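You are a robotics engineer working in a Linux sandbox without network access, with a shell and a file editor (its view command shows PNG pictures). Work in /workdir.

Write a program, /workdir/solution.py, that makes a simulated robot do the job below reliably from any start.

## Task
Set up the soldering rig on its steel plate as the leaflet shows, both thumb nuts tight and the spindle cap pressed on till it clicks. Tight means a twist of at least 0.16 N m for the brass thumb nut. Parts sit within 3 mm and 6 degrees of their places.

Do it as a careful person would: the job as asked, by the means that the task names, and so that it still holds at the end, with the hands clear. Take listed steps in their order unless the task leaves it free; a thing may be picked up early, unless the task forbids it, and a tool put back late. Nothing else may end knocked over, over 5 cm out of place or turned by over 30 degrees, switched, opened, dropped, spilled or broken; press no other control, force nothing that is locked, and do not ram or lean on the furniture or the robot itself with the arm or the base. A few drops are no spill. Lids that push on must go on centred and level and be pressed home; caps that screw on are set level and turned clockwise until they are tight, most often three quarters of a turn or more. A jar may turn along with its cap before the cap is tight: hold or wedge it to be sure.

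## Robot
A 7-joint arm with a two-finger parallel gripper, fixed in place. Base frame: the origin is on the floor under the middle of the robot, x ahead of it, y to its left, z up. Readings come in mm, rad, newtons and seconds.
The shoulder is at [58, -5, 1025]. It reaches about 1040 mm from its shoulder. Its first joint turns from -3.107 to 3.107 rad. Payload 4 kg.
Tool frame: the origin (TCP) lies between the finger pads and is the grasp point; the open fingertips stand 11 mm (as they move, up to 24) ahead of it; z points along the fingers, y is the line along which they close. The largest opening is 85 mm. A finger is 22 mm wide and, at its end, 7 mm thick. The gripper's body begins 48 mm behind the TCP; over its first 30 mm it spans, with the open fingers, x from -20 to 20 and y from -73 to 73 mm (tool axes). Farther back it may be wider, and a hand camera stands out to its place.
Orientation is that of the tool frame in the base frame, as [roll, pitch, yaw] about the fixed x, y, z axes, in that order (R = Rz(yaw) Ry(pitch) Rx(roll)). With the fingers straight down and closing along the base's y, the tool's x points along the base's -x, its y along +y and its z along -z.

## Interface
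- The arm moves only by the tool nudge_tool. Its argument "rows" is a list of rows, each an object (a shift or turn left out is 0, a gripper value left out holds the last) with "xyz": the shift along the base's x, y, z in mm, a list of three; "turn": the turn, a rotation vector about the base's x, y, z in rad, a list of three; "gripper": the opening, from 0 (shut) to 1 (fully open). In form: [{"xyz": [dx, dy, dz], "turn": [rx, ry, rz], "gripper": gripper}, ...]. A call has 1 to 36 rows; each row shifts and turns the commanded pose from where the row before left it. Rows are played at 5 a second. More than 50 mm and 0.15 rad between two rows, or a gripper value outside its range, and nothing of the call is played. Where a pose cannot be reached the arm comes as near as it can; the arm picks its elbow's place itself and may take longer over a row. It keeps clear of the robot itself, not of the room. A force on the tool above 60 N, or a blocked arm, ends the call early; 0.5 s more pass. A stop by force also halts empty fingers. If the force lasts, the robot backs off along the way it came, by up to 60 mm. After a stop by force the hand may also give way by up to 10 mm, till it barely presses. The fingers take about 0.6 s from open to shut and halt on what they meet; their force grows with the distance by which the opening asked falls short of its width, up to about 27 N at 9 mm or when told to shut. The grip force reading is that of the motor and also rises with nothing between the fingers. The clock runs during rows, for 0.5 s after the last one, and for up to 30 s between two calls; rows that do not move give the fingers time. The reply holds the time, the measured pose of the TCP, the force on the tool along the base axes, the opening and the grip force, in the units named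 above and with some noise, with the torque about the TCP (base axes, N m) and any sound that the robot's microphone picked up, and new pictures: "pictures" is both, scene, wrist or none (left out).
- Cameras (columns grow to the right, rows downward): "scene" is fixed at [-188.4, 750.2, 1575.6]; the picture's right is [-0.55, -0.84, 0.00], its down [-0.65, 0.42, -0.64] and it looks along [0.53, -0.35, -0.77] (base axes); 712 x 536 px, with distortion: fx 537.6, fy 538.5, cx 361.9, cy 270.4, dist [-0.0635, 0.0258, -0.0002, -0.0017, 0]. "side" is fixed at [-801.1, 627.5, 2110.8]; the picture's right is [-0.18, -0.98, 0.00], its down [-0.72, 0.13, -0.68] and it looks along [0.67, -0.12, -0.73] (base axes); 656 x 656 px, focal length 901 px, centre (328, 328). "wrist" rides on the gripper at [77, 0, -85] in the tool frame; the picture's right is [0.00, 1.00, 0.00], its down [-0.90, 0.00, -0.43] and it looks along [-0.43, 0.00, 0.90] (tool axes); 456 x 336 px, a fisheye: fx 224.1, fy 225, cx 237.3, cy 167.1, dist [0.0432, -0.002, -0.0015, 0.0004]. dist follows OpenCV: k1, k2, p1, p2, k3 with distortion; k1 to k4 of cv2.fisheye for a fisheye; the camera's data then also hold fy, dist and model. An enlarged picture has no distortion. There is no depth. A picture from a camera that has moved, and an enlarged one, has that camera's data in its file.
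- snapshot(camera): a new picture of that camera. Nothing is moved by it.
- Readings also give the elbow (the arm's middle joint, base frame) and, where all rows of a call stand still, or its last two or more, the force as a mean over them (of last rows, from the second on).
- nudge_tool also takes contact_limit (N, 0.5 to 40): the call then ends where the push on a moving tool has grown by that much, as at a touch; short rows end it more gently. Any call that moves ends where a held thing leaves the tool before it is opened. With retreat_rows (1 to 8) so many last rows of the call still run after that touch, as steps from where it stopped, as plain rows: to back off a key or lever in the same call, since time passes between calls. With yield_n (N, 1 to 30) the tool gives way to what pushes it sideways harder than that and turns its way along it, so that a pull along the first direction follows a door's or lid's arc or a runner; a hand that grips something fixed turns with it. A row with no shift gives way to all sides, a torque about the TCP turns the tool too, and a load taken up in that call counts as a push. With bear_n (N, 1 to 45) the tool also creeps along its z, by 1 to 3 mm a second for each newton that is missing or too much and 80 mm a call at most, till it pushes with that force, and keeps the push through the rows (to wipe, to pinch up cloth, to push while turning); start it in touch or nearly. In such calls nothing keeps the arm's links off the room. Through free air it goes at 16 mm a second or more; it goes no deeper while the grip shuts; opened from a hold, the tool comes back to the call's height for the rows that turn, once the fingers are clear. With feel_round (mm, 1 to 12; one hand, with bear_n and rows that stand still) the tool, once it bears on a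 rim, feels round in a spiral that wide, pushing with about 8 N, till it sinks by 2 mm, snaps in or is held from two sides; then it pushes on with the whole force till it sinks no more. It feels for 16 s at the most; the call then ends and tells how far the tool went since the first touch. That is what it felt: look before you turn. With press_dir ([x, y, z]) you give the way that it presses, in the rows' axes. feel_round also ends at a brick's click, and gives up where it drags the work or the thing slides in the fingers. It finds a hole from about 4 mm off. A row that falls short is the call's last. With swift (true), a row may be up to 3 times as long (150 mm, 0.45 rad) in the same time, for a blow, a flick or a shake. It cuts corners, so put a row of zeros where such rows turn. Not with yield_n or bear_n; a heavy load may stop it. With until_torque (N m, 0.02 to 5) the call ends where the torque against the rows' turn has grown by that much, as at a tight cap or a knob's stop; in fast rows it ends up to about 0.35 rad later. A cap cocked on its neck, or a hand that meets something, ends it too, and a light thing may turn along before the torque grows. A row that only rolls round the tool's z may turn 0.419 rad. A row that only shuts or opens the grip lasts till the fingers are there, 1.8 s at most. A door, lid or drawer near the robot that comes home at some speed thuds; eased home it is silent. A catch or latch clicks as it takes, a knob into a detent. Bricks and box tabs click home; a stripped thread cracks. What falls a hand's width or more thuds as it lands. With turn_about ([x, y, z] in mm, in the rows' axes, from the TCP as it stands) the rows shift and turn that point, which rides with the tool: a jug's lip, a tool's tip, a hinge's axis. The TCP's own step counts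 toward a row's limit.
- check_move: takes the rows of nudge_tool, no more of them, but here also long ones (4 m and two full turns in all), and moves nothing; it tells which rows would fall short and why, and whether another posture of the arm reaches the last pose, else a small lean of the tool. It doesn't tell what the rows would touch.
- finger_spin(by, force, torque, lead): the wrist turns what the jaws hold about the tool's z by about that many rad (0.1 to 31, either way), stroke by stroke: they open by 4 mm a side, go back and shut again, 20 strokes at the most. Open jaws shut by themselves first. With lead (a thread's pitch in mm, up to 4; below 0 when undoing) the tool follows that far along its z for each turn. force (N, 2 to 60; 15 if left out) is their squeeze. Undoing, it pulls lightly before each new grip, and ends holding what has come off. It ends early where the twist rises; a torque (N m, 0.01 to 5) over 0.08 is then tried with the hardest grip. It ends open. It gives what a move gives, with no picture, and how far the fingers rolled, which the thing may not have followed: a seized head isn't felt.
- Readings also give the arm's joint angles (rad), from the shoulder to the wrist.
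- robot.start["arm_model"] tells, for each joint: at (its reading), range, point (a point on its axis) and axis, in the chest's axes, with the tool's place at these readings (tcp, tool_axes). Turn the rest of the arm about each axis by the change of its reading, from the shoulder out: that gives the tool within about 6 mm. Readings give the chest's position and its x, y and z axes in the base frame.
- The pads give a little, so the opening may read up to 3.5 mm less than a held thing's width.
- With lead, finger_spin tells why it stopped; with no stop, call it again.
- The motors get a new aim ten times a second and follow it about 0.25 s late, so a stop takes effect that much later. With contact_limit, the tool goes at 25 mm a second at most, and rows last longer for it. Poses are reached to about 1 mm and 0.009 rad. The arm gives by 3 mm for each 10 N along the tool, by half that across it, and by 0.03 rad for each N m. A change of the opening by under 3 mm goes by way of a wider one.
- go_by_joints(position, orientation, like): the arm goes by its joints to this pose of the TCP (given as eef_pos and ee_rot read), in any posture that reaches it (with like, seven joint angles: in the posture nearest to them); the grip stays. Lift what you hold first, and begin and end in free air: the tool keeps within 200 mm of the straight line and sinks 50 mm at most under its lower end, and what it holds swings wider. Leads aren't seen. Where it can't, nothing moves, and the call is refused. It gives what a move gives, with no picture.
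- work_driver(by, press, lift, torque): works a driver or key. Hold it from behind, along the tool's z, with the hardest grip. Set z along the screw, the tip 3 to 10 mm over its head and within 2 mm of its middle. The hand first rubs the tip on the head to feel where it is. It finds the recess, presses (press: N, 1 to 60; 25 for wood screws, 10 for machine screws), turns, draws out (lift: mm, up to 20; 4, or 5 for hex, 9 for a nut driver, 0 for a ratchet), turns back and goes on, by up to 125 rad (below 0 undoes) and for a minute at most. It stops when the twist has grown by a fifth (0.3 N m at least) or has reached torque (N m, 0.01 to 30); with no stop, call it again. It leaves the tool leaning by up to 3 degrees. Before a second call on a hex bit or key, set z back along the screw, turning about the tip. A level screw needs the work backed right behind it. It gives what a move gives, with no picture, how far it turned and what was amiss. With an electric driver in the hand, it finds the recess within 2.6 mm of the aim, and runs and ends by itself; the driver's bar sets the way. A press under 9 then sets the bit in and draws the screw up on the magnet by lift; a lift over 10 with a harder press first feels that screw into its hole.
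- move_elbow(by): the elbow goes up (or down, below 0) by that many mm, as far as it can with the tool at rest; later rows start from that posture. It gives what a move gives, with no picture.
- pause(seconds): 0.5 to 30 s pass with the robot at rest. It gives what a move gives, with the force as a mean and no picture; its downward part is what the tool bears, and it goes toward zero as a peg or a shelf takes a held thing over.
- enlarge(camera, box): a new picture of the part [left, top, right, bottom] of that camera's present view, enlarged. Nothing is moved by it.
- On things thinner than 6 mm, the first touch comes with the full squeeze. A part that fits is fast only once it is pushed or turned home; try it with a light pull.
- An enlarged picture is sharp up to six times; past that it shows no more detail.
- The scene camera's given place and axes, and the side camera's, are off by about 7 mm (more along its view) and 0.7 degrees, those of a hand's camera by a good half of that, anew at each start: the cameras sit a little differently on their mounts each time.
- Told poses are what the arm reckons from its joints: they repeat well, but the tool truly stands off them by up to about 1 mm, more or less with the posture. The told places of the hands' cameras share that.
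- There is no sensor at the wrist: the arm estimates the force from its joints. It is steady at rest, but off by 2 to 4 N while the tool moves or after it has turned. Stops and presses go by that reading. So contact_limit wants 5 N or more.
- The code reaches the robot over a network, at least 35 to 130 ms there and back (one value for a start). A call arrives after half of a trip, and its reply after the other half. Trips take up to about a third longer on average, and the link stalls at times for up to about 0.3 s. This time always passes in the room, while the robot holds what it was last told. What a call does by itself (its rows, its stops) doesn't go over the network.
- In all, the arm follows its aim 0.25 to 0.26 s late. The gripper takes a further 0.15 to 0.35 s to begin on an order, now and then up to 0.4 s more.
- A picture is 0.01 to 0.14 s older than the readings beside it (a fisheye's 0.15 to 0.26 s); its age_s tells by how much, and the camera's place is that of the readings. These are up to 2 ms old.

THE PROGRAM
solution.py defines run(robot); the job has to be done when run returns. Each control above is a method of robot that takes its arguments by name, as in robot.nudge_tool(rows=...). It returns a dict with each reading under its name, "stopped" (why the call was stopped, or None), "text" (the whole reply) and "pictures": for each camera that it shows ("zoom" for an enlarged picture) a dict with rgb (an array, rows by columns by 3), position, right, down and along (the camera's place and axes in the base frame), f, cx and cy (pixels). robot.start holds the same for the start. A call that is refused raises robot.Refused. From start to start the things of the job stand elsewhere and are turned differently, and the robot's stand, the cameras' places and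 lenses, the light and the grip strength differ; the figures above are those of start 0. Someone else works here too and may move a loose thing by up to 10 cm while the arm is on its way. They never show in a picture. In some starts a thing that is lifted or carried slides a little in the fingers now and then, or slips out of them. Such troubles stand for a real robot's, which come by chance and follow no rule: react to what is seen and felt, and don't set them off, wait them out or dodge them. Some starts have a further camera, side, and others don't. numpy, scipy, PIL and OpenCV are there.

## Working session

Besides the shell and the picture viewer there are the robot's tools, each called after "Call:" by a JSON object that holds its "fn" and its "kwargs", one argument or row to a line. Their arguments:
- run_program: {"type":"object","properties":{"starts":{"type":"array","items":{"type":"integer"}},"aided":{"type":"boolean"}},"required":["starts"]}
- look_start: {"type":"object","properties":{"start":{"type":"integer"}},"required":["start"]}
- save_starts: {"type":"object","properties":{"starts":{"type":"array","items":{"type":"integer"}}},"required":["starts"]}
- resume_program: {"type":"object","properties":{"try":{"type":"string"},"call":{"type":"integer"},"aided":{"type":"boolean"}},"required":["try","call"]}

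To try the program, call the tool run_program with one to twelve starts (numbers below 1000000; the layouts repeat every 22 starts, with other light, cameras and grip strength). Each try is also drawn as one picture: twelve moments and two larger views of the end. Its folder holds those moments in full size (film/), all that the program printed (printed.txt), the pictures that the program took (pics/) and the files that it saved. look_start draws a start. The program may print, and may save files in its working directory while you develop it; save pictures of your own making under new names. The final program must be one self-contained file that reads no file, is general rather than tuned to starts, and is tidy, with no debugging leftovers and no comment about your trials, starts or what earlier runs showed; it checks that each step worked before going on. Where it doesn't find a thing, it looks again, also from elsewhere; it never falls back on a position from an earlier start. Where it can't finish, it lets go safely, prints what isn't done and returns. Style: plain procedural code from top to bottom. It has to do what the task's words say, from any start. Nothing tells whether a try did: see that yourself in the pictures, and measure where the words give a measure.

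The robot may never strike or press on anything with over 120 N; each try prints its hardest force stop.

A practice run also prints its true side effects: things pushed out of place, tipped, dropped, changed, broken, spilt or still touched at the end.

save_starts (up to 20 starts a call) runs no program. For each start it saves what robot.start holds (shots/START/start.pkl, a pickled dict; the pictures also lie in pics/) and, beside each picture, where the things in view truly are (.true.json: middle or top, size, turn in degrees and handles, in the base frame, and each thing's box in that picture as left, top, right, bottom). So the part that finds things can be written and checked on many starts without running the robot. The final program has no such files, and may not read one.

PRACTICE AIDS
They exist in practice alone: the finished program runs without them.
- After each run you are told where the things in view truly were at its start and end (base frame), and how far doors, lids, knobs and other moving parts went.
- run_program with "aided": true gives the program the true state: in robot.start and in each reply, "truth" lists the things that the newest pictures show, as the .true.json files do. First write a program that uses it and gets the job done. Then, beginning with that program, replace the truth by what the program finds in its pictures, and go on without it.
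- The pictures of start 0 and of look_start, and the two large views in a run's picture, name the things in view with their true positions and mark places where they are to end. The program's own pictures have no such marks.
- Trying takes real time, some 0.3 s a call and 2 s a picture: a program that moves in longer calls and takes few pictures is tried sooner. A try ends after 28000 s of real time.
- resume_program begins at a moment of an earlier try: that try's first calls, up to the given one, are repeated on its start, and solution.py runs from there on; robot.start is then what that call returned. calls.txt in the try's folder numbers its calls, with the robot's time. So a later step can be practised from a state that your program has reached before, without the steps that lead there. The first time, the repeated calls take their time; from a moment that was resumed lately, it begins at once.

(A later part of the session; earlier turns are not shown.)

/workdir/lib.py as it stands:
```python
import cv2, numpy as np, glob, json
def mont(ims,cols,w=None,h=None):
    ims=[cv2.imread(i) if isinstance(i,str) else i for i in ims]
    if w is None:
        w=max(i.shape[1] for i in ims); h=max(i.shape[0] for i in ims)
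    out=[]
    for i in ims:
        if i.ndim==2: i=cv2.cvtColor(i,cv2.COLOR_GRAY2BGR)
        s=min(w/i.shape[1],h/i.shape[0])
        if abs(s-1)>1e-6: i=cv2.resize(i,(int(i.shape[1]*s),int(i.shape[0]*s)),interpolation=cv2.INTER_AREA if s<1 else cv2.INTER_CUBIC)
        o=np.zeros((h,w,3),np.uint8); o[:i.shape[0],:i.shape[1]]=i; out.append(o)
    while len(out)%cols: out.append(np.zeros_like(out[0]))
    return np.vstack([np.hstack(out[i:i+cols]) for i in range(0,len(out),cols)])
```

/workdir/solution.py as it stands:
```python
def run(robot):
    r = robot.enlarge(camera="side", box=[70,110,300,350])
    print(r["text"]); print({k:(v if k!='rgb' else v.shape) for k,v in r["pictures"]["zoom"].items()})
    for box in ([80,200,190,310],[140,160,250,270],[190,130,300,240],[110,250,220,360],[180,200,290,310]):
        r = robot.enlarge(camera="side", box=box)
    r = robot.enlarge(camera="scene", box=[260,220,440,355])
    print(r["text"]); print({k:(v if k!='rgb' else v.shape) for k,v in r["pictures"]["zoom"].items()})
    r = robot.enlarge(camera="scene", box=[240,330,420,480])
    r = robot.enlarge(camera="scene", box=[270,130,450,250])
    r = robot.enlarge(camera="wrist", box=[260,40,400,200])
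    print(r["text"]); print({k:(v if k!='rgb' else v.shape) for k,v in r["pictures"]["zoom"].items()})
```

View /workdir/pics/a.png

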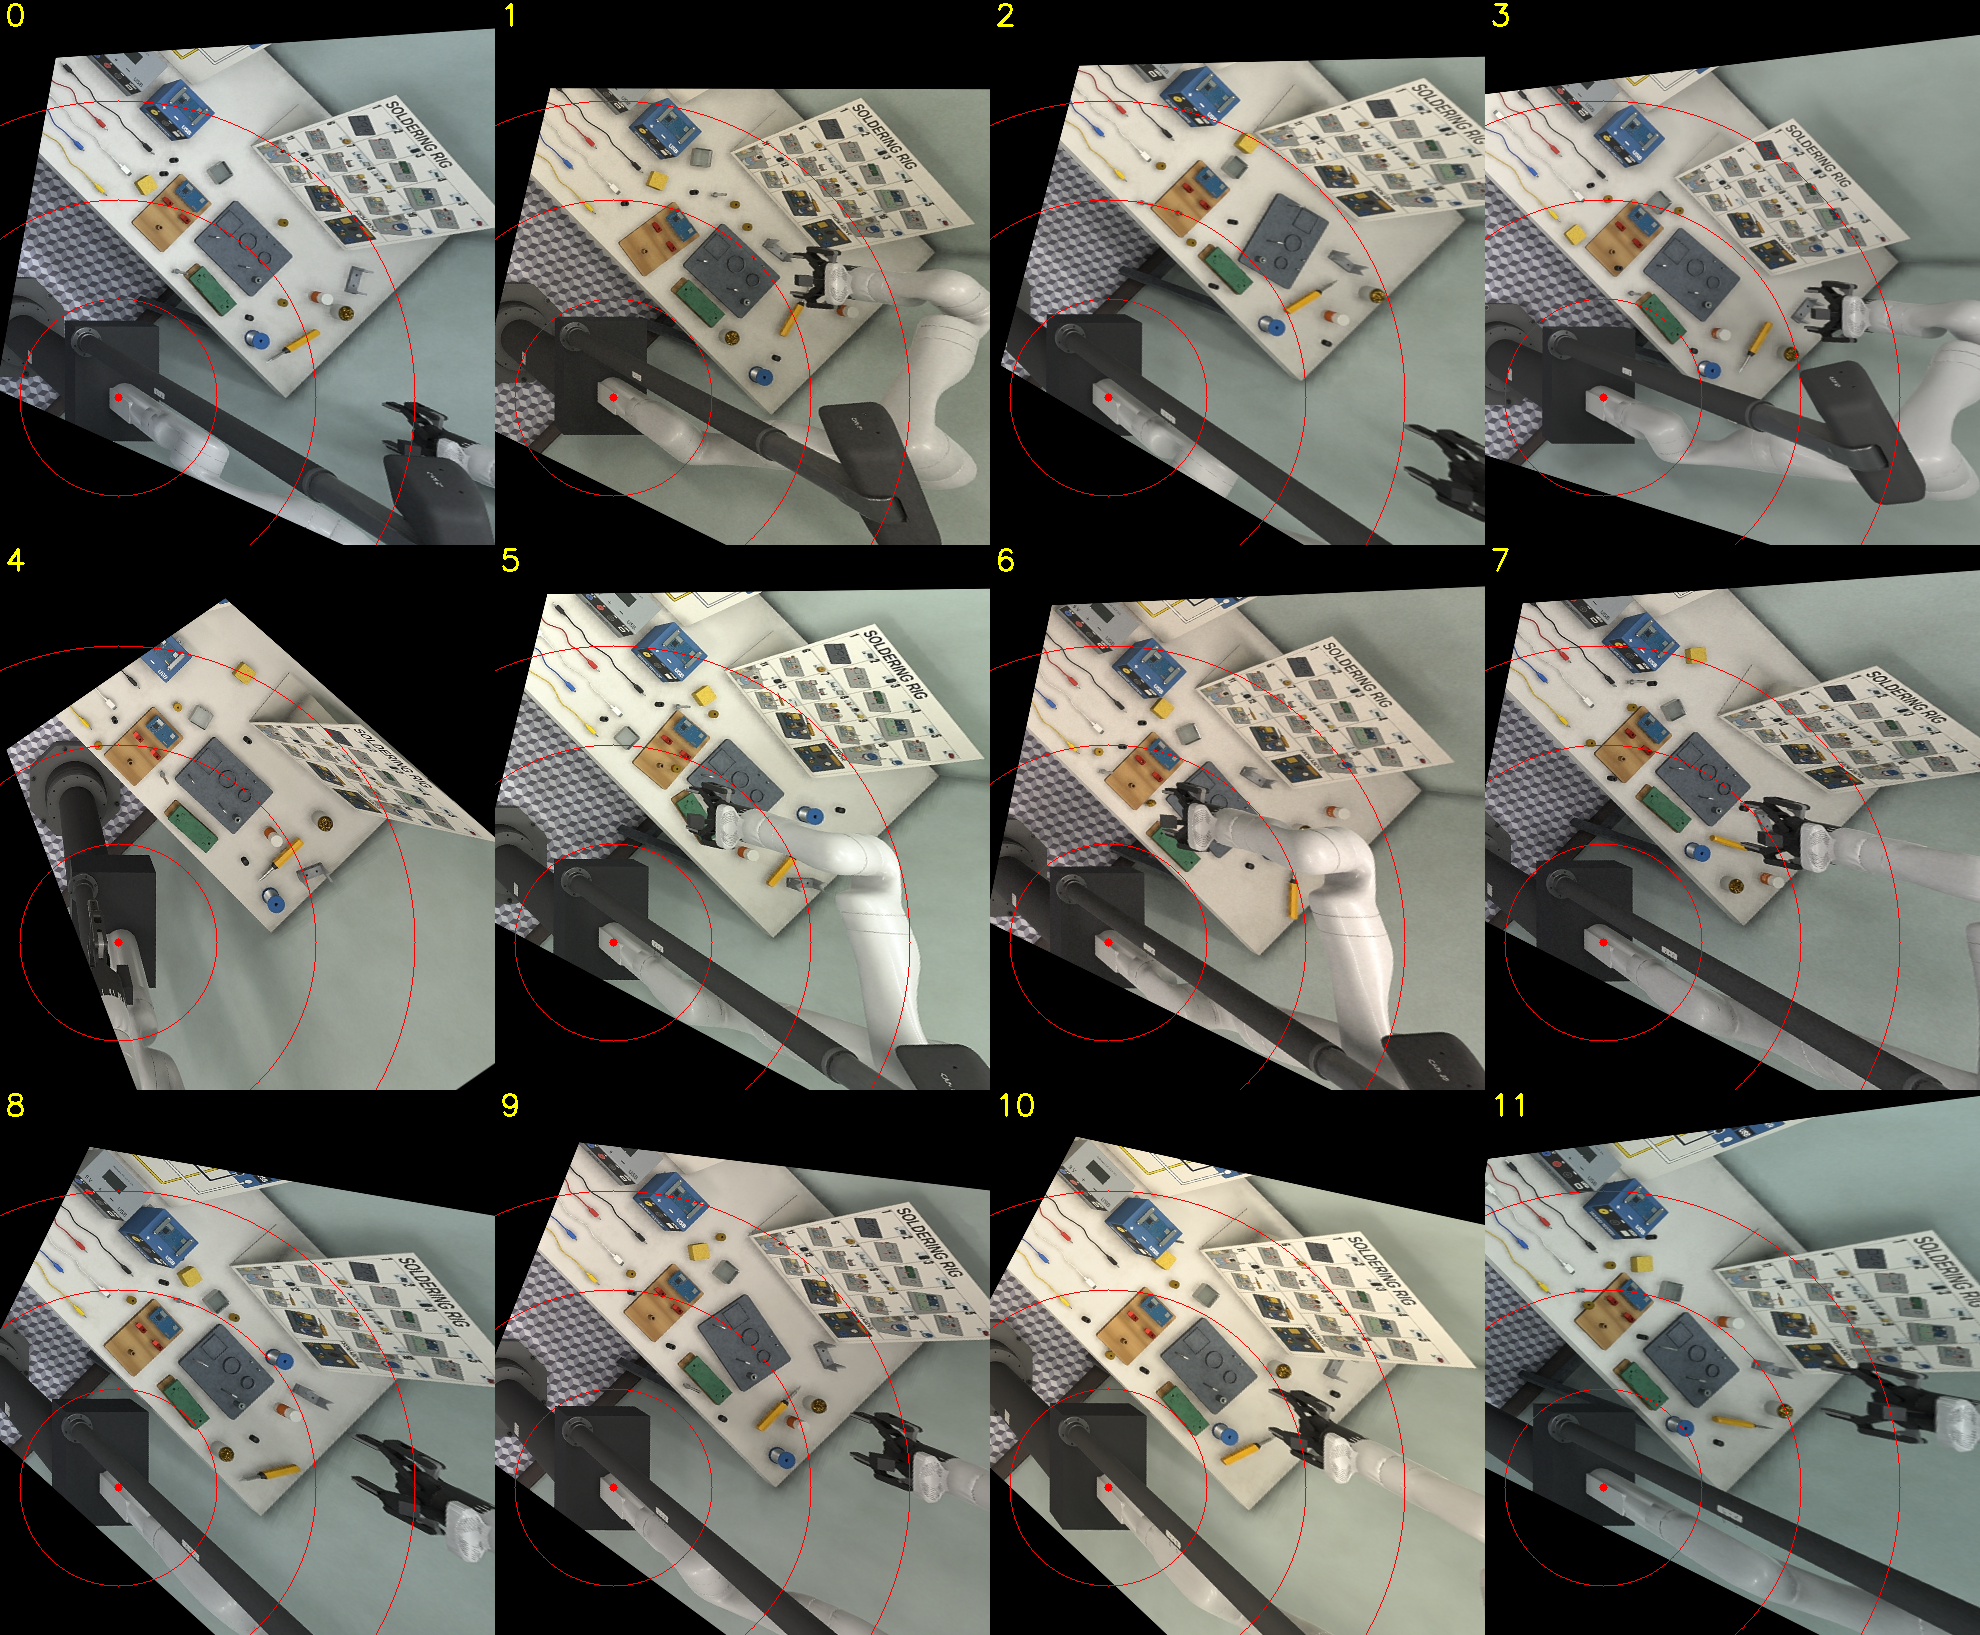

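```bash
cd /workdir; cat > base.py <<'E'
import numpy as np, cv2, pickle, time
from scipy.spatial.transform import Rotation as Rot
np.set_printoptions(precision=2, suppress=True, linewidth=200)
class S: pass
def rz(a): return Rot.from_rotvec([0,0,a]).as_matrix()
def ry(a): return Rot.from_rotvec([0,a,0]).as_matrix()
def hand(psi,tilt=0): return rz(psi)@ry(-tilt)@np.diag([-1.,1,-1])
def upd(r):
    S.r=r; S.p=np.array(r['eef_pos']); S.R=Rot.from_euler('xyz',r['ee_rot']).as_matrix(); return r
def init(robot):
    S.robot=robot; upd(robot.start); S.cp=S.p.copy(); S.cR=S.R.copy(); S.log=[]
def rows_to(p,R,step=45,turn=0.14,via=None):
    d=np.array(p,float)-S.cp; w=Rot.from_matrix(R@S.cR.T).as_rotvec()
    if via is not None: w=np.array([0,0,via],float)
    n=max(1,int(np.ceil(max(np.linalg.norm(d)/step,np.linalg.norm(w)/turn))))
    return [dict(xyz=list(d/n),turn=list(w/n)) for _ in range(n)]
def go(p,R,step=45,grip=None,still=0,via=None,quiet=False,**kw):
    rows=rows_to(p,R,step,via=via)+[dict(xyz=[0,0,0]) for _ in range(still)]
    if grip is not None: rows[0]['gripper']=grip
    for i in range(0,len(rows),36):
        r=upd(S.robot.nudge_tool(rows=rows[i:i+36],**kw))
    S.cp=np.array(p,float); S.cR=R
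    if not quiet: print('go',S.cp,'err',S.p-S.cp,np.degrees(Rot.from_matrix(S.R@R.T).as_rotvec()),'q',r['joint angles'],'F',r['ft_force'],'w',r['width'],r['stopped'],'t',r['clock'])
    return r
def grip(g,n=4):
    r=upd(S.robot.nudge_tool(rows=[dict(gripper=g)]+[dict(xyz=[0,0,0])]*(n-1))); print('grip',g,r['width'],r['gripper_force'],r['ft_force'],r['clock']); return r
def wrist_px(P):
    c=S.robot.start['pictures']['wrist']
    Pt=S.R.T@(np.array(P,float)-S.p)-[77,0,-85]
    Q=np.array([[0,1,0],[-.9022,0,-.4312],[-.4312,0,.9022]])@Pt
    r=np.hypot(Q[0],Q[1]); th=np.arctan2(r,Q[2]); k=c['dist']; td=th*(1+k[0]*th**2+k[1]*th**4+k[2]*th**6+k[3]*th**8)
    return np.array([c['cx']+c['f']*td*Q[0]/max(r,1e-9),c['cy']+c['fy']*td*Q[1]/max(r,1e-9)])
def zoom(P,half,tag=''):
    u,v=wrist_px(P)
    return zoombox([u-half,v-half,u+half,v+half],tag)
def zoombox(b,tag='',cam='wrist'):
    r=S.robot.enlarge(camera=cam,box=[int(round(x)) for x in b])
    z=r['pictures']['zoom']; z=dict(z,tag=tag,cam=cam,box=b,p=r.get('eef_pos',S.p),rot=r.get('ee_rot',S.r['ee_rot']),truth=r.get('truth'),width=S.r['width'],q=S.r['joint angles'])
    S.log.append(z); print('zoom',len(S.log),tag,r['text'][:40].replace('\n',' '),z['f'],z['cx'],z['cy'],z['rgb'].shape,list(r)); return z
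def snap(cam='wrist',tag=''):
    r=S.robot.snapshot(camera=cam); z=dict(r['pictures'][cam],tag=tag,cam=cam,p=S.p,rot=S.r['ee_rot'],truth=r.get('truth'),width=S.r['width']); S.log.append(z); return z
def dump(): pickle.dump(S.log,open('log.pkl','wb'))
E
cat > exp.py <<'E'
def run(robot):
    init(robot)
    t0=time.time()
    c=np.array([410,453,748.])
    r=go([410,453,1000],hand(0)); print(r['text'])
    snap(); zoombox([0,0,456,336],'full'); zoombox([120,50,350,280],'half')
    for psi in (0,-90,-180,-270):
        R=hand(np.radians(psi))
        go(c+[0,0,150],R,still=2)
        zoom(c,110,f'plate{psi}')
    go(c+[0,0,90],R)
    zoom(c,40,'c6'); zoom(c,80,'c3')
    snap()
    for g in (1,0.5,0.2,0):
        grip(g); zoom(S.p,60,f'fing{g}'); 
    snap()
    grip(1)
    print(time.time()-t0)
    r=robot.check_move(rows=[dict(xyz=[200,200,-50])]); print(r)
    dump()
E
cat base.py exp.py > solution.py
```

```text
(no output)
```

Call:
{"fn": "run_program", "kwargs": {
  "starts": [0],
  "aided": true
}}

```text
start 0: the program ran to its end; ended at 28 s after 27 calls; force stops 0; side effects: none; picture: runs/003_start0/film.png
truly, at the start (base frame, mm): steel base plate middle [410.0, 453.0, 765.0], turned -45.0 degrees; green carrier plate middle [311.0, 327.0, 758.0], turned -48.0 degrees; blue repair board middle [249.0, 610.0, 758.0], turned -45.0 degrees; black spacer middle [202.0, 718.0, 749.0], turned 55.0 degrees; red toe clamp middle [177.0, 593.0, 757.0], turned -45.0 degrees; black spacer middle [172.0, 677.0, 749.0], turned 147.0 degrees; red toe clamp middle [228.0, 542.0, 757.0], turned -45.0 degrees; reel spindle middle [208.0, 385.0, 767.0], turned 151.0 degrees; blue solder spool middle [445.0, 182.0, 754.0], turned 123.0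 degrees; square steel dish middle [341.0, 680.0, 746.0], turned 35.0 degrees; yellow tip sponge middle [119.0, 643.0, 749.0], turned -147.0 degrees; brass wool tin middle [697.0, 263.0, 755.0], turned 23.0 degrees; shut flux jar middle [626.0, 308.0, 760.0], turned 31.0 degrees; grey iron cradle middle [742.0, 358.0, 757.0], turned -106.0 degrees; cordless iron middle [551.0, 158.0, 749.0], turned 32.0 degrees; brass thumb nut middle [526.0, 291.0, 746.0], turned 174.0 degrees
truly, at the end (base frame, mm): steel base plate middle [410.0, 453.0, 765.0], turned -45.0 degrees; green carrier plate middle [311.0, 327.0, 758.0], turned -48.0 degrees; blue repair board middle [249.0, 610.0, 758.0], turned -45.0 degrees; black spacer middle [202.0, 718.0, 749.0], turned 55.0 degrees; red toe clamp middle [177.0, 593.0, 757.0], turned -45.0 degrees; black spacer middle [172.0, 677.0, 749.0], turned 147.0 degrees; red toe clamp middle [228.0, 542.0, 757.0], turned -45.0 degrees; reel spindle middle [208.0, 385.0, 767.0], turned 151.0 degrees; blue solder spool middle [445.0, 182.0, 754.0], turned 123.0 degrees; square steel dish middle [341.0, 680.0, 746.0], turned 35.0 degrees; yellow tip sponge middle [119.0, 643.0, 749.0], turned -147.0 degrees; brass wool tin middle [697.0, 263.0, 755.0], turned 23.0 degrees; shut flux jar middle [626.0, 308.0, 760.0], turned 31.0 degrees; grey iron cradle middle [742.0, 358.0, 757.0], turned -106.0 degrees; cordless iron middle [551.0, 158.0, 749.0], turned 32.0 degrees; brass thumb nut middle [526.0, 291.0, 746.0], turned 174.0 degrees
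would fall short': 'row 1 (row 1: joint 4 at its end (1 is at the shoulder); short by 126.0 mm and 0.0 rad; no clear posture reaches the last pose from here)', 'truth': [{'name': 'steel base plate', 'centre': [410.0, 453.0, 765.0], 'size': [240.0, 176.0, 51.0], 'yaw': -45.0, 'tilt': 0, 'foot_top_z': [740.0, 791.0]}, {'name': 'green carrier plate', 'centre': [311.0, 327.0, 758.0], 'size': [150.0, 56.0, 9.0], 'yaw': -48.0, 'tilt': 0, 'foot_top_z': [754.0, 763.0]}, {'name': 'blue repair board', 'centre': [249.0, 610.0, 758.0], 'size': [92.0, 49.0, 3.0], 'yaw': -45.0, 'tilt': 0, 'foot_top_z': [756.0, 759.0]}, {'name': 'black spacer', 'centre': [202.0, 718.0, 749.0], 'size': [16.0, 16.0, 18.0], 'yaw': 55.0, 'tilt': 0, 'foot_top_z': [740.0, 758.0]}, {'name': 'red toe clamp', 'centre': [177.0, 593.0, 757.0], 'size': [32.0, 14.0, 8.0], 'yaw': -45.0, 'tilt': 0, 'foot_top_z': [753.0, 761.0]}, {'name': 'black spacer', 'centre': [172.0, 677.0, 749.0], 'size': [16.0, 16.0, 18.0], 'yaw': 147.0, 'tilt': 0, 'foot_top_z': [740.0, 758.0]}, {'name': 'red toe clamp', 'centre': [228.0, 542.0, 757.0], 'size': [32.0, 14.0, 8.0], 'yaw': -45.0, 'tilt': 0, 'foot_top_z': [753.0, 761.0]}, {'name': 'reel spindle', 'centre': [208.0, 385.0, 767.0], 'size': [16.0, 16.0, 54.0], 'yaw': 151.0, 'tilt': 0, 'foot_top_z': [740.0, 794.0]}, {'name': 'blue solder spool', 'centre': [445.0, 182.0, 754.0], 'size': [50.0, 48.0, 28.0], 'yaw': 123.0, 'tilt': 0, 'foot_top_z': [740.0, 768.0]}, {'name': 'square steel dish', 'centre': [341.0, 680.0, 746.0], 'size': [54.0, 54.0, 13.0], 'yaw': 35.0, 'tilt': 0, 'foot_top_z': [740.0, 753.0]}, {'name': 'yellow tip sponge', 'centre': [119.0, 643.0, 749.0], 'size': [47.0, 47.0, 18.0], 'yaw': -147.0, 'tilt': 0, 'foot_top_z': [740.0, 758.0]}, {'name': 'brass wool tin', 'centre': [697.0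, 263.0, 755.0], 'size': [46.0, 46.0, 31.0], 'yaw': 23.0, 'tilt': 0, 'foot_top_z': [740.0, 771.0]}, {'name': 'shut flux jar', 'centre': [626.0, 308.0, 760.0], 'size': [34.0, 34.0, 40.0], 'yaw': 31.0, 'tilt': 0, 'foot_top_z': [740.0, 780.0]}, {'name': 'grey iron cradle', 'centre': [742.0, 358.0, 757.0], 'size': [80.0, 28.0, 35.0], 'yaw': -106.0, 'tilt': 0, 'foot_top_z': [740.0, 775.0]}, {'name': 'cordless iron', 'centre': [551.0, 158.0, 749.0], 'size': [181.0, 19.0, 19.0], 'yaw': 32.0, 'tilt': 0, 'foot_top_z': [740.0, 759.0]}, {'name': 'brass thumb nut', 'centre': [526.0, 291.0, 746.0], 'size': [24.0, 23.0, 13.0], 'yaw': 174.0, 'tilt': 0, 'foot_top_z': [740.0, 753.0]}], 'pictures': {}}
```

```bash
cd /workdir; cut -c1-260 runs/003_start0/printed.txt; ls runs/003_start0; python3 -c "
from lib import *
cv2.imwrite('pics/a.png',mont(sorted(glob.glob('runs/003_start0/pics/*.png'))[3:],4,456,456))
"
```

```text
go [ 410.  453. 1000.] err [ 0.3 -0.4  0.2] [-0.32 -0.11 -0.03] q [0.572, 0.796, -0.815, 1.021, 0.552, 1.522, 1.899] F [0.9, -0.9, 0.1] w 85.2 None t 2.7
clock: 2.7
eef_pos: [410.3, 452.6, 1000.2]
ee_rot: [-3.136, 0.002, 3.141]
ft_force: [0.9, -0.9, 0.1]
ft_torque: [-0.05, 0.02, -0.26]
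width: 85.2
gripper_force: 0.0
joint angles: [0.572, 0.796, -0.815, 1.021, 0.552, 1.522, 1.899]
elbow: [313.9, 154.8, 1323.1]
joints allow a turn about the tool's z of: [5.585, -1.396]
chest position: [-0.1, -0.1, 1024.8]
chest axes: [[1.0, 0.0001, 0.0], [-0.0001, 1.0, 0.0], [0.0, 0.0, 1.0]]
zoom 2 full 0.47 times; it has an f, cx and cy of it 106.3 227.8 227.8 (456, 456, 3) ['stopped', 'text', '0.47 times; it has an f, cx and cy of its own', 'truth', 'pictures']
zoom 3 half 1.67 times; it has an f, cx and cy of it 373.5 233.2 232.7 (456, 456, 3) ['stopped', 'text', '1.67 times; it has an f, cx and cy of its own', 'truth', 'pictures']
go [410. 453. 898.] err [-0.3 -0.5  0.4] [ 0.03 -0.11  0.09] q [0.546, 0.873, -0.775, 1.227, 0.599, 1.267, 1.833] F [-2.3, 1.3, 0.1] w 85.2 None t 4.7
zoom 4 plate0 1.69 times; it has an f, cx and cy of it 377.7 226.1 295.2 (456, 456, 3) ['stopped', 'text', '1.69 times; it has an f, cx and cy of its own', 'truth', 'pictures']
go [410. 453. 898.] err [ 0.5 -0.5  0.7] [-0.11  0.03 -0.22] q [0.695, 0.789, -0.428, 1.229, 0.323, 1.192, 0.438] F [-0.5, -1.8, -3.8] w 85.2 None t 8.3
zoom 5 plate-90 1.68 times; it has an f, cx and cy of it 377.2 228.5 297.4 (456, 456, 3) ['stopped', 'text', '1.68 times; it has an f, cx and cy of its own', 'truth', 'pictures']
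go [410. 453. 898.] err [ 0.6 -0.7  0.6] [ 0.09  0.   -0.  ] q [0.888, 0.744, -0.04, 1.243, 0.028, 1.154, -0.929] F [0.2, 1.1, -5.3] w 85.2 None t 11.9
zoom 6 plate-180 1.69 times; it has an f, cx and cy of it 377.9 228.5 295.2 (456, 456, 3) ['stopped', 'text', '1.69 times; it has an f, cx and cy of its own', 'truth', 'pictures']
go [410. 453. 898.] err [ 0.  -0.8  0.3] [-0.11  0.21 -0.07] q [1.089, 0.756, 0.349, 1.251, -0.258, 1.18, -2.302] F [-1.1, -3.4, -2.8] w 85.2 None t 15.4
zoom 7 plate-270 1.69 times; it has an f, cx and cy of it 378.6 228.5 292.9 (456, 456, 3) ['stopped', 'text', '1.69 times; it has an f, cx and cy of its own', 'truth', 'pictures']
go [410. 453. 838.] err [ 0.6 -0.1  0.2] [-0.11  0.21 -0.01] q [1.084, 0.827, 0.332, 1.319, -0.283, 1.044, -2.281] F [0.2, -2.0, -3.0] w 85.2 None t 16.6
zoom 8 c6 5.57 times; it has an f, cx and cy of it 1248.5 223.6 268.6 (456, 456, 3) ['stopped', 'text', '5.57 times; it has an f, cx and cy of its own', 'truth', 'pictures']
zoom 9 c3 2.62 times; it has an f, cx and cy of it 586.1 225.7 249.4 (456, 456, 3) ['stopped', 'text', '2.62 times; it has an f, cx and cy of its own', 'truth', 'pictures']
grip 1 85.2 0.1 [0.9, -1.9, -3.4] 18.7
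zoom 11 fing1 3.36 times; it has an f, cx and cy of it 753.2 229.0 -20.0 (456, 456, 3) ['stopped', 'text', '3.36 times; it has an f, cx and cy of its own', 'truth', 'pictures']
grip 0.5 42.8 0.0 [0.9, -1.8, -3.4] 20.9
zoom 12 fing0.5 3.36 times; it has an f, cx and cy of it 753.2 229.0 -20.0 (456, 456, 3) ['stopped', 'text', '3.36 times; it has an f, cx and cy of its own', 'truth', 'pictures']
grip 0.2 16.8 0.0 [0.9, -2.0, -3.3] 22.9
zoom 13 fing0.2 3.36 times; it has an f, cx and cy of it 753.2 229.0 -20.0 (456, 456, 3) ['stopped', 'text', '3.36 times; it has an f, cx and cy of its own', 'truth', 'pictures']
grip 0 0.0 22.0 [1.0, -1.9, -3.1] 24.9
zoom 14 fing0 3.36 times; it has an f, cx and cy of it 753.2 229.0 -20.0 (456, 456, 3) ['stopped', 'text', '3.36 times; it has an f, cx and cy of its own', 'truth', 'pictures']
grip 1 85.2 0.0 [0.9, -1.7, -3.3] 27.4
30.790977716445923
{'stopped': None, 'text': 'would fall short: row 1 (row 1: joint 4 at its end (1 is at the shoulder); short by 126.0 mm and 0.0 rad; no clear posture reaches the last pose from here)', 'would fall short': 'row 1 (row 1: joint 4 at its end (1 is at the shoulder
calls.txt
film
film.png
log.pkl
pics
printed.txt
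solution.py
```

View /workdir/pics/a.png

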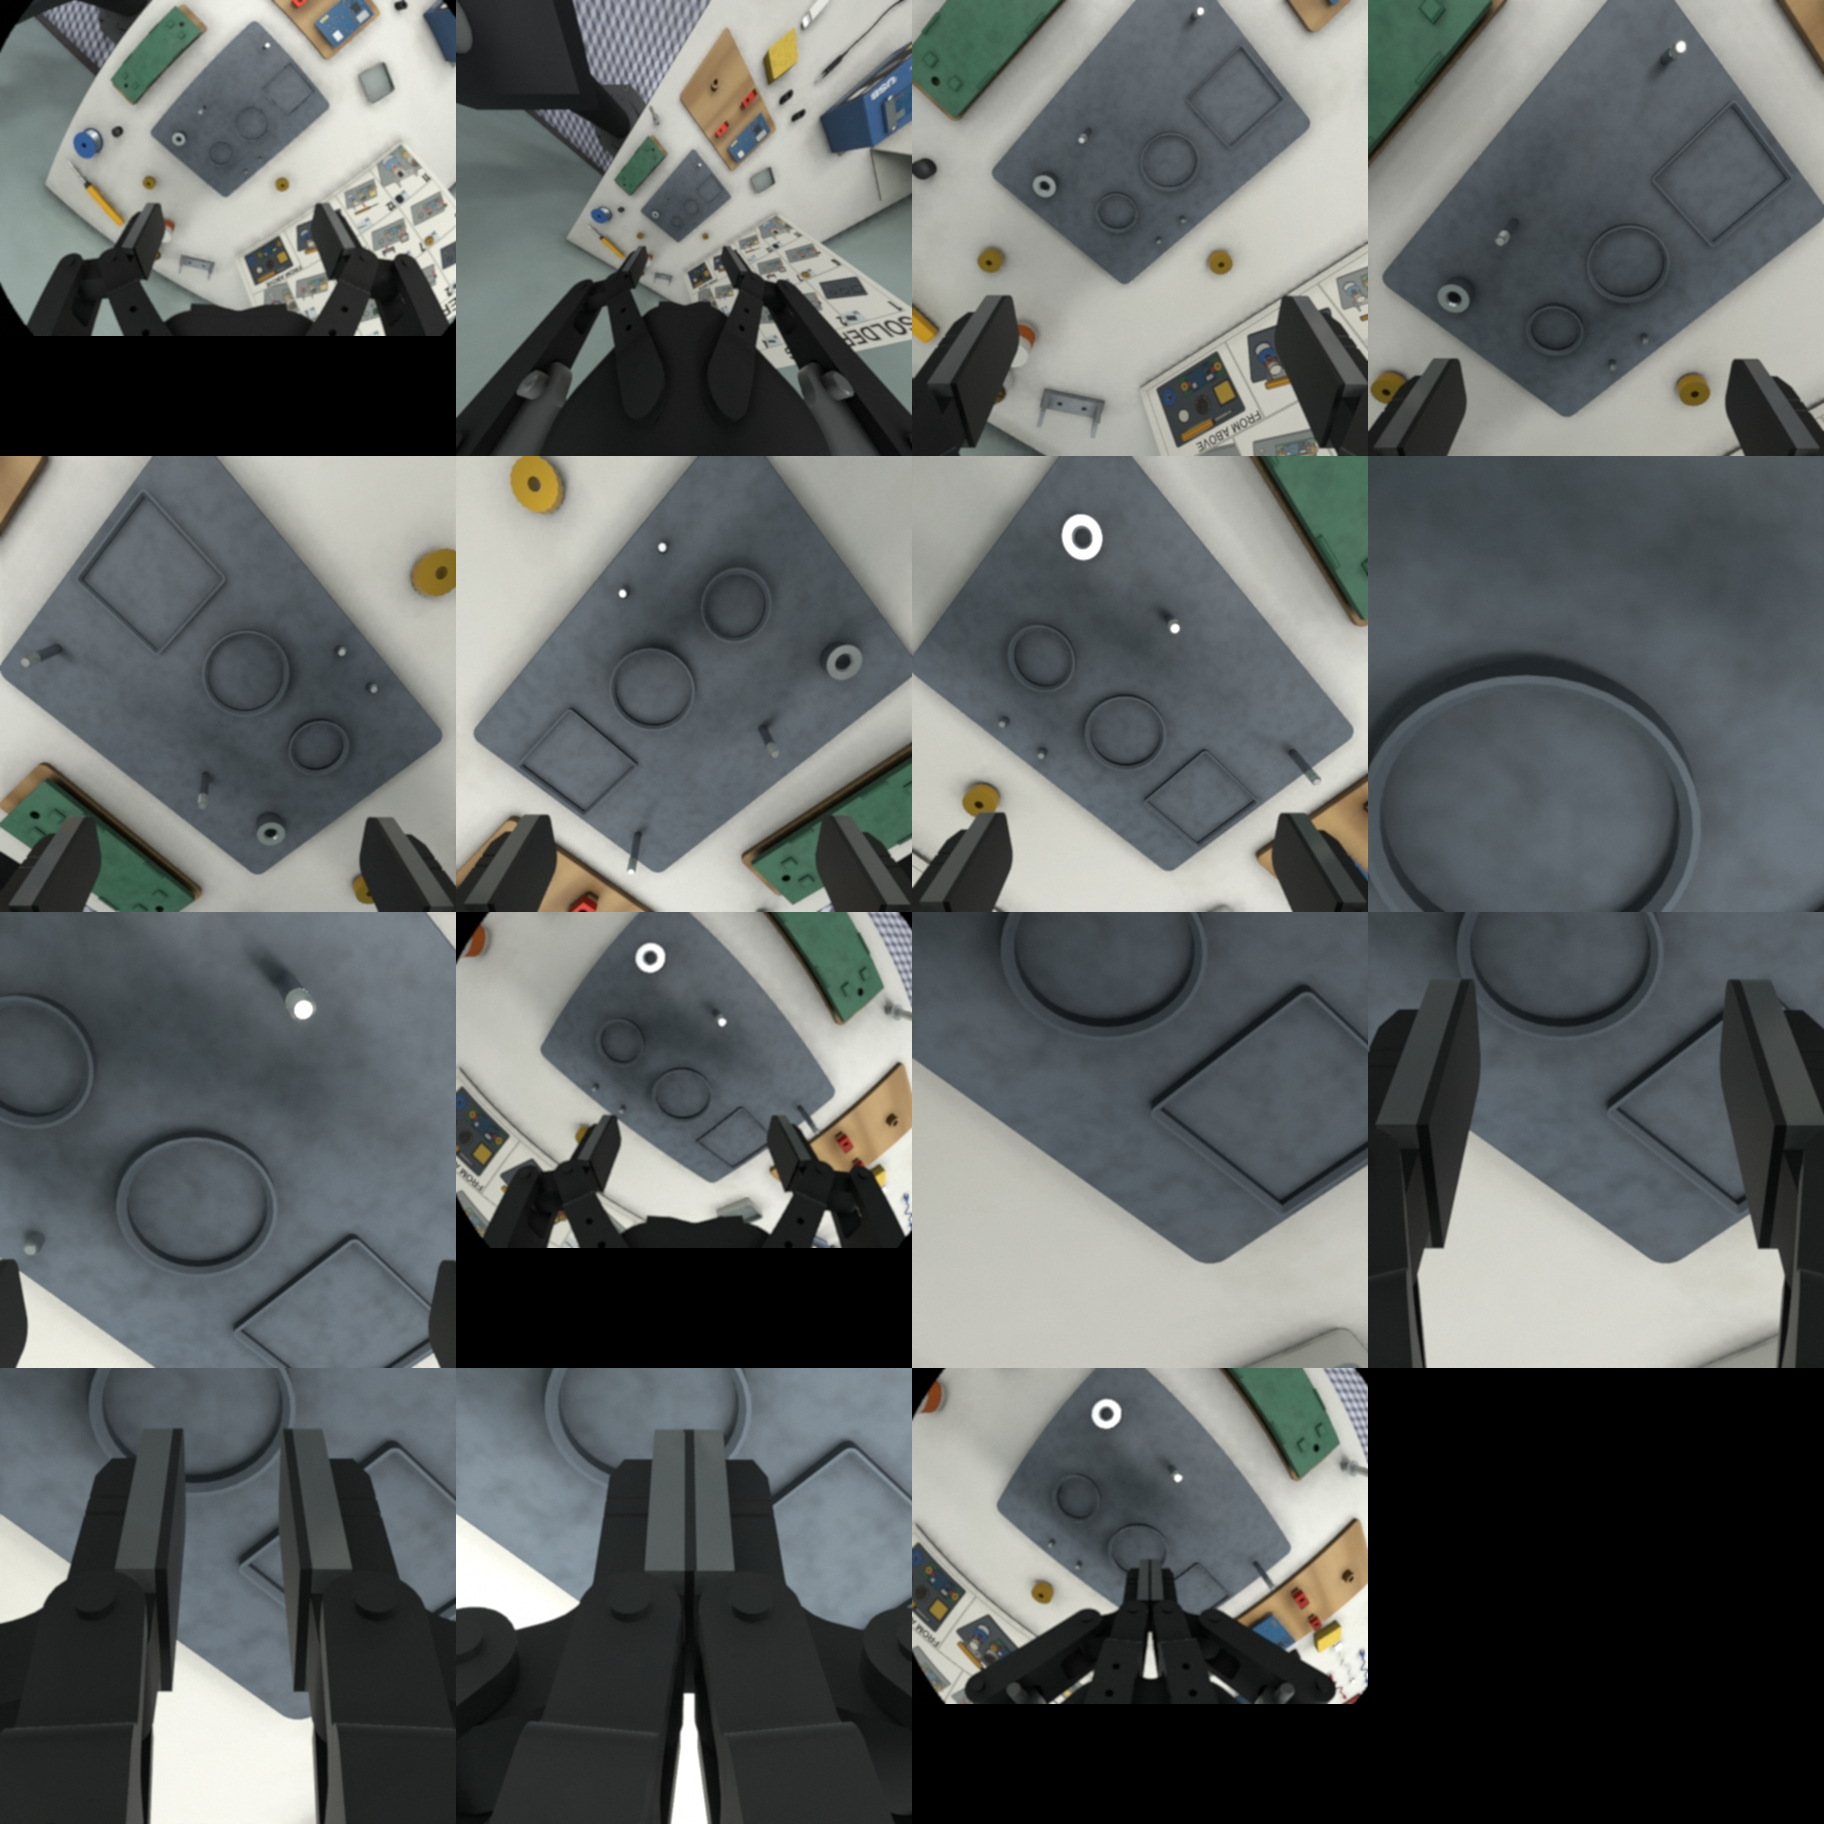

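```bash
cd /workdir; python3 - <<'E'
import pickle
L=pickle.load(open('runs/003_start0/log.pkl','rb'))
for z in L: print(z['tag'],len(z['truth']),[t['name'].split()[-1] for t in z['truth']])
import json
for t in json.load(open('shots/8/pics/000_scene.true.json'))['things']: print(t['name'],t['centre'],t['yaw'])
E
```

```text
 16 ['plate', 'plate', 'board', 'spacer', 'clamp', 'spacer', 'clamp', 'spindle', 'spool', 'dish', 'sponge', 'tin', 'jar', 'cradle', 'iron', 'nut']
full 16 ['plate', 'plate', 'board', 'spacer', 'clamp', 'spacer', 'clamp', 'spindle', 'spool', 'dish', 'sponge', 'tin', 'jar', 'cradle', 'iron', 'nut']
half 16 ['plate', 'plate', 'board', 'spacer', 'clamp', 'spacer', 'clamp', 'spindle', 'spool', 'dish', 'sponge', 'tin', 'jar', 'cradle', 'iron', 'nut']
plate0 16 ['plate', 'plate', 'board', 'spacer', 'clamp', 'spacer', 'clamp', 'spindle', 'spool', 'dish', 'sponge', 'tin', 'jar', 'cradle', 'iron', 'nut']
plate-90 16 ['plate', 'plate', 'board', 'spacer', 'clamp', 'spacer', 'clamp', 'spindle', 'spool', 'dish', 'sponge', 'tin', 'jar', 'cradle', 'iron', 'nut']
plate-180 16 ['plate', 'plate', 'board', 'spacer', 'clamp', 'spacer', 'clamp', 'spindle', 'spool', 'dish', 'sponge', 'tin', 'jar', 'cradle', 'iron', 'nut']
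plate-270 16 ['plate', 'plate', 'board', 'spacer', 'clamp', 'spacer', 'clamp', 'spindle', 'spool', 'dish', 'sponge', 'tin', 'jar', 'cradle', 'iron', 'nut']
c6 16 ['plate', 'plate', 'board', 'spacer', 'clamp', 'spacer', 'clamp', 'spindle', 'spool', 'dish', 'sponge', 'tin', 'jar', 'cradle', 'iron', 'nut']
c3 16 ['plate', 'plate', 'board', 'spacer', 'clamp', 'spacer', 'clamp', 'spindle', 'spool', 'dish', 'sponge', 'tin', 'jar', 'cradle', 'iron', 'nut']
 16 ['plate', 'plate', 'board', 'spacer', 'clamp', 'spacer', 'clamp', 'spindle', 'spool', 'dish', 'sponge', 'tin', 'jar', 'cradle', 'iron', 'nut']
fing1 16 ['plate', 'plate', 'board', 'spacer', 'clamp', 'spacer', 'clamp', 'spindle', 'spool', 'dish', 'sponge', 'tin', 'jar', 'cradle', 'iron', 'nut']
fing0.5 16 ['plate', 'plate', 'board', 'spacer', 'clamp', 'spacer', 'clamp', 'spindle', 'spool', 'dish', 'sponge', 'tin', 'jar', 'cradle', 'iron', 'nut']
fing0.2 16 ['plate', 'plate', 'board', 'spacer', 'clamp', 'spacer', 'clamp', 'spindle', 'spool', 'dish', 'sponge', 'tin', 'jar', 'cradle', 'iron', 'nut']
fing0 16 ['plate', 'plate', 'board', 'spacer', 'clamp', 'spacer', 'clamp', 'spindle', 'spool', 'dish', 'sponge', 'tin', 'jar', 'cradle', 'iron', 'nut']
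 16 ['plate', 'plate', 'board', 'spacer', 'clamp', 'spacer', 'clamp', 'spindle', 'spool', 'dish', 'sponge', 'tin', 'jar', 'cradle', 'iron', 'nut']
steel base plate [392.0, 341.0, 765.0] -47.0
green carrier plate [261.0, 248.0, 758.0] -50.0
blue repair board [196.0, 493.0, 758.0] -47.0
black spacer [246.0, 687.0, 749.0] -51.0
red toe clamp [124.0, 479.0, 757.0] -47.0
black spacer [201.0, 612.0, 749.0] 62.0
red toe clamp [174.0, 426.0, 757.0] -47.0
reel spindle [242.0, 558.0, 767.0] -164.0
blue solder spool [545.0, 382.0, 754.0] 120.0
square steel dish [362.0, 553.0, 746.0] -50.0
yellow tip sponge [278.0, 629.0, 749.0] 122.0
brass wool tin [373.0, 104.0, 755.0] 16.0
shut flux jar [561.0, 227.0, 760.0] -22.0
grey iron cradle [642.0, 269.0, 757.0] -31.0
cordless iron [518.0, 31.0, 749.0] 13.0
brass thumb nut [104.0, 558.0, 746.0] 173.0
```

Call:
{"fn": "look_start", "kwargs": {
  "start": 8
}}

```text
clock: 0.0
eef_pos: [328.2, 322.0, 1053.7]
ee_rot: [3.142, 0.0, -3.14]
ft_force: [0.0, 0.0, 0.0]
ft_torque: [0.0, 0.0, 0.0]
width: 85.3
gripper_force: 0.1
joint angles: [0.873, 0.269, -0.002, 1.517, 0.0, 1.356, 2.269]
elbow: [136.2, 82.0, 1430.0]
chest position: [-0.1, 0.0, 1024.7]
chest axes: [[1.0, 0.0004, 0.0], [-0.0004, 1.0, 0.0], [0.0, 0.0, 1.0]]
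pictures: runs/004_start8/pics/000_scene.png, runs/004_start8/pics/000_wrist.png, runs/004_start8/pics/000_side.png
```

```bash
cd /workdir; cat >> base.py <<'E'
def zoomP(pts,tag='',pad=1.15):
    uv=np.array([wrist_px(p) for p in pts]); lo,hi=uv.min(0),uv.max(0); c=(lo+hi)/2; h=max(38,(hi-lo).max()/2*pad)
    return zoombox([c[0]-h,c[1]-h,c[0]+h,c[1]+h],tag)
def boxpts(c,size,yaw):
    return [np.array(c)+rz(np.radians(yaw))@(np.array(size)/2*[a,b,d]) for a in(-1,1) for b in(-1,1) for d in(-1,1)]
def az(p): return np.arctan2(p[1]+5,p[0]-58)
def gorel(p,rel,tilt=0,**kw):
    psi=az(p)+np.radians(rel)
    dpsi=psi-S.psi; S.psi=psi
    if tilt==0 and S.cR[2,2]<-0.999:
        R=hand(psi); 
        if not hasattr(S,'lev'): S.lev=1; go(S.cp,hand(psi-dpsi),quiet=True)
        return go(p,R,via=dpsi,**kw)
    return go(p,hand(psi,tilt),**kw)
E
cat > exp.py <<'E'
def run(robot):
    init(robot); S.psi=0
    T=robot.start['truth']
    T.append(dict(name='spindle cap',centre=[455,150,747],size=[40,40,14],yaw=0))
    pl=T[0]; c=np.array(pl['centre'],float); c[2]=748
    for rel in (-45,-135,-225,-315):
        gorel(c+[0,0,160],rel,still=2); zoomP(boxpts(c,[240,176,1],pl['yaw']),'plate',1.0)
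        gorel(c+[0,0,80],rel,still=2); zoomP(boxpts(c,[200,150,1],pl['yaw']),'plate',0.8)
    rels=[-315,-225,-135,-45]
    for t in T[1:]:
        if t['name']=='black spacer' and t['centre'][1]>650: continue
        c=np.array(t['centre'],float); rad=np.hypot(c[0]-58,c[1]+5)
        go(np.r_[S.cp[:2],900],S.cR,quiet=True)
        gorel(np.r_[c[:2],900],rels[0],quiet=True)
        for k,rel in enumerate(rels):
            h=(55 if k%2 else 80)
            psi=az(c)+np.radians(rel)
            p=c+[0,0,h]-(np.array([np.cos(psi),np.sin(psi),0])*(15 if k%2 else -25))
            p[2]=max(p[2],825)
            gorel(p,np.degrees(psi-az(p)),still=2,quiet=True)
            zoomP(boxpts(c,t['size'],t['yaw']),t['name'],1.05)
        rels=rels[::-1]
    go(np.r_[S.cp[:2],860],S.cR,quiet=True)
    for g in (1,0.7,0.4,0.15,0):
        grip(g); zoom(S.p+[0,0,-12],max(38,100*g),f'fing')
    dump()
    print(' '*2500)
E
cat base.py exp.py > solution.py
```

```text
(no output)
```

Call:
{"fn": "run_program", "kwargs": {
  "starts": [8],
  "aided": true
}}

```text
start 8: the program crashed; ended at 3 s after 3 calls; force stops 0; side effects: none; picture: runs/005_start8/film.png
truly, at the start (base frame, mm): steel base plate middle [392.0, 341.0, 765.0], turned -47.0 degrees; green carrier plate middle [261.0, 248.0, 758.0], turned -50.0 degrees; blue repair board middle [196.0, 493.0, 758.0], turned -47.0 degrees; black spacer middle [246.0, 687.0, 749.0], turned -51.0 degrees; red toe clamp middle [124.0, 479.0, 757.0], turned -47.0 degrees; black spacer middle [201.0, 612.0, 749.0], turned 62.0 degrees; red toe clamp middle [174.0, 426.0, 757.0], turned -47.0 degrees; reel spindle middle [242.0, 558.0, 767.0], turned -164.0 degrees; blue solder spool middle [545.0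, 382.0, 754.0], turned 120.0 degrees; square steel dish middle [362.0, 553.0, 746.0], turned -50.0 degrees; yellow tip sponge middle [278.0, 629.0, 749.0], turned 122.0 degrees; brass wool tin middle [373.0, 104.0, 755.0], turned 16.0 degrees; shut flux jar middle [561.0, 227.0, 760.0], turned -22.0 degrees; grey iron cradle middle [642.0, 269.0, 757.0], turned -31.0 degrees; cordless iron middle [518.0, 31.0, 749.0], turned 13.0 degrees; brass thumb nut middle [104.0, 558.0, 746.0], turned 173.0 degrees
truly, at the end (base frame, mm): steel base plate middle [392.0, 341.0, 765.0], turned -47.0 degrees; green carrier plate middle [261.0, 248.0, 758.0], turned -50.0 degrees; blue repair board middle [196.0, 493.0, 758.0], turned -47.0 degrees; black spacer middle [246.0, 687.0, 749.0], turned -51.0 degrees; red toe clamp middle [124.0, 479.0, 757.0], turned -47.0 degrees; black spacer middle [201.0, 612.0, 749.0], turned 62.0 degrees; red toe clamp middle [174.0, 426.0, 757.0], turned -47.0 degrees; reel spindle middle [242.0, 558.0, 767.0], turned -164.0 degrees; blue solder spool middle [545.0, 382.0, 754.0], turned 120.0 degrees; square steel dish middle [362.0, 553.0, 746.0], turned -50.0 degrees; yellow tip sponge middle [278.0, 629.0, 749.0], turned 122.0 degrees; brass wool tin middle [373.0, 104.0, 755.0], turned 16.0 degrees; shut flux jar middle [561.0, 227.0, 760.0], turned -22.0 degrees; grey iron cradle middle [642.0, 269.0, 757.0], turned -31.0 degrees; cordless iron middle [518.0, 31.0, 749.0], turned 13.0 degrees; brass thumb nut middle [104.0, 558.0, 746.0], turned 173.0 degrees
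go [392. 341. 908.] err [-0.4  0.1  0.2] [-0.2  -0.12 -0.  ] q [0.805, 0.529, 0.01, 1.616, -0.002, 0.998, 2.363] F [-0.2, -1.0, 1.2] w 85.3 None t 3.1
Traceback (most recent call last):
  File "solution.py", line 63, in run
    gorel(c+[0,0,160],rel,still=2); zoomP(boxpts(c,[240,176,1],pl['yaw']),'plate',1.0)
                                    ~~~~~^^^^^^^^^^^^^^^^^^^^^^^^^^^^^^^^^^^^^^^^^^^^^
  File "solution.py", line 45, in zoomP
    return zoombox([c[0]-h,c[1]-h,c[0]+h,c[1]+h],tag)
  File "solution.py", line 37, in zoombox
    r=S.robot.enlarge(camera=cam,box=[int(round(x)) for x in b])
Refused: -1 is not a number from 0 to 336
```

```bash
cd /workdir; sed -i 's/    r=S.robot.enlarge(camera=cam,box=\[int(round(x)) for x in b\])/    H,W=S.robot.start["pictures"][cam]["rgb"].shape[:2]; b=np.clip(b,0,[W,H,W,H])\n&/' base.py; cat base.py exp.py > solution.py
```

```text
(no output)
```

Call:
{"fn": "run_program", "kwargs": {
  "starts": [8],
  "aided": true
}}

```text
start 8: the program ran to its end; ended at 250 s after 178 calls; force stops 0; side effects: none; picture: runs/006_start8/film.png
truly, at the start (base frame, mm): steel base plate middle [392.0, 341.0, 765.0], turned -47.0 degrees; green carrier plate middle [261.0, 248.0, 758.0], turned -50.0 degrees; blue repair board middle [196.0, 493.0, 758.0], turned -47.0 degrees; black spacer middle [246.0, 687.0, 749.0], turned -51.0 degrees; red toe clamp middle [124.0, 479.0, 757.0], turned -47.0 degrees; black spacer middle [201.0, 612.0, 749.0], turned 62.0 degrees; red toe clamp middle [174.0, 426.0, 757.0], turned -47.0 degrees; reel spindle middle [242.0, 558.0, 767.0], turned -164.0 degrees; blue solder spool middle [545.0, 382.0, 754.0], turned 120.0 degrees; square steel dish middle [362.0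, 553.0, 746.0], turned -50.0 degrees; yellow tip sponge middle [278.0, 629.0, 749.0], turned 122.0 degrees; brass wool tin middle [373.0, 104.0, 755.0], turned 16.0 degrees; shut flux jar middle [561.0, 227.0, 760.0], turned -22.0 degrees; grey iron cradle middle [642.0, 269.0, 757.0], turned -31.0 degrees; cordless iron middle [518.0, 31.0, 749.0], turned 13.0 degrees; brass thumb nut middle [104.0, 558.0, 746.0], turned 173.0 degrees
truly, at the end (base frame, mm): steel base plate middle [392.0, 341.0, 765.0], turned -47.0 degrees; green carrier plate middle [261.0, 248.0, 758.0], turned -50.0 degrees; blue repair board middle [196.0, 493.0, 758.0], turned -47.0 degrees; black spacer middle [246.0, 687.0, 749.0], turned -51.0 degrees; red toe clamp middle [124.0, 479.0, 757.0], turned -47.0 degrees; black spacer middle [201.0, 612.0, 749.0], turned 62.0 degrees; red toe clamp middle [174.0, 426.0, 757.0], turned -47.0 degrees; reel spindle middle [242.0, 558.0, 767.0], turned -164.0 degrees; blue solder spool middle [545.0, 382.0, 754.0], turned 120.0 degrees; square steel dish middle [362.0, 553.0, 746.0], turned -50.0 degrees; yellow tip sponge middle [278.0, 629.0, 749.0], turned 122.0 degrees; brass wool tin middle [373.0, 104.0, 755.0], turned 16.0 degrees; shut flux jar middle [561.0, 227.0, 760.0], turned -22.0 degrees; grey iron cradle middle [642.0, 269.0, 757.0], turned -31.0 degrees; cordless iron middle [518.0, 31.0, 749.0], turned 13.0 degrees; brass thumb nut middle [104.0, 558.0, 746.0], turned 173.0 degrees
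```

```bash
cd /workdir; d=$(ls -d runs/*|tail -1); grep -v "^zoom" $d/printed.txt | cut -c1-200 | tail -12; python3 -c "
from lib import *
f=sorted(glob.glob('$d/pics/*zoom.png'));print(len(f))
for k in range(4): cv2.imwrite(f'pics/c{k}.png',mont(f[8+k*16:8+(k+1)*16],4,456,456))
cv2.imwrite('pics/a.png',mont(f[:8],4,456,456))
"
```

```text
go [392. 341. 908.] err [0.2 0.  0.5] [ 0.12 -0.09  0.09] q [1.08, 0.546, 0.435, 1.63, -0.258, 1.021, 1.025] F [1.0, 1.9, 1.0] w 85.3 None t 7.8
go [392. 341. 828.] err [-0.3 -0.4  0.3] [ 0.   -0.09  0.09] q [1.054, 0.667, 0.396, 1.724, -0.333, 0.817, 1.086] F [0.1, 0.9, 2.4] w 85.3 None t 9.2
go [392. 341. 908.] err [0.6 0.3 0.9] [ 0.02  0.   -0.04] q [1.337, 0.644, 0.878, 1.637, -0.539, 1.121, -0.298] F [0.0, 1.8, 0.7] w 85.3 None t 12.6
go [392. 341. 828.] err [-0.3 -0.3  0.5] [0.02 0.   0.08] q [1.295, 0.763, 0.808, 1.731, -0.665, 0.944, -0.199] F [0.0, 1.7, 1.5] w 85.3 None t 14.0
go [392. 341. 908.] err [0. 0. 1.] [ 0.11  0.21 -0.16] q [1.496, 0.82, 1.264, 1.642, -0.812, 1.302, -1.639] F [1.1, 2.1, 0.4] w 85.3 None t 17.4
go [392. 341. 828.] err [0.  0.3 1.6] [ 0.   -0.09  0.01] q [1.463, 0.932, 1.173, 1.737, -0.942, 1.152, -1.55] F [0.9, 1.2, 1.2] w 85.3 None t 18.7
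grip 1 85.3 0.2 [-0.3, 0.1, 2.0] 242.6
grip 0.7 60.1 0.1 [-0.4, -0.1, 1.9] 244.3
grip 0.4 34.0 0.1 [-0.7, 0.1, 1.6] 246.1
grip 0.15 13.2 0.0 [-0.5, -0.3, 2.0] 248.1
grip 0 0.0 25.7 [-0.8, -0.4, 1.5] 249.7
                                                                                                                                                                                                        
73
```

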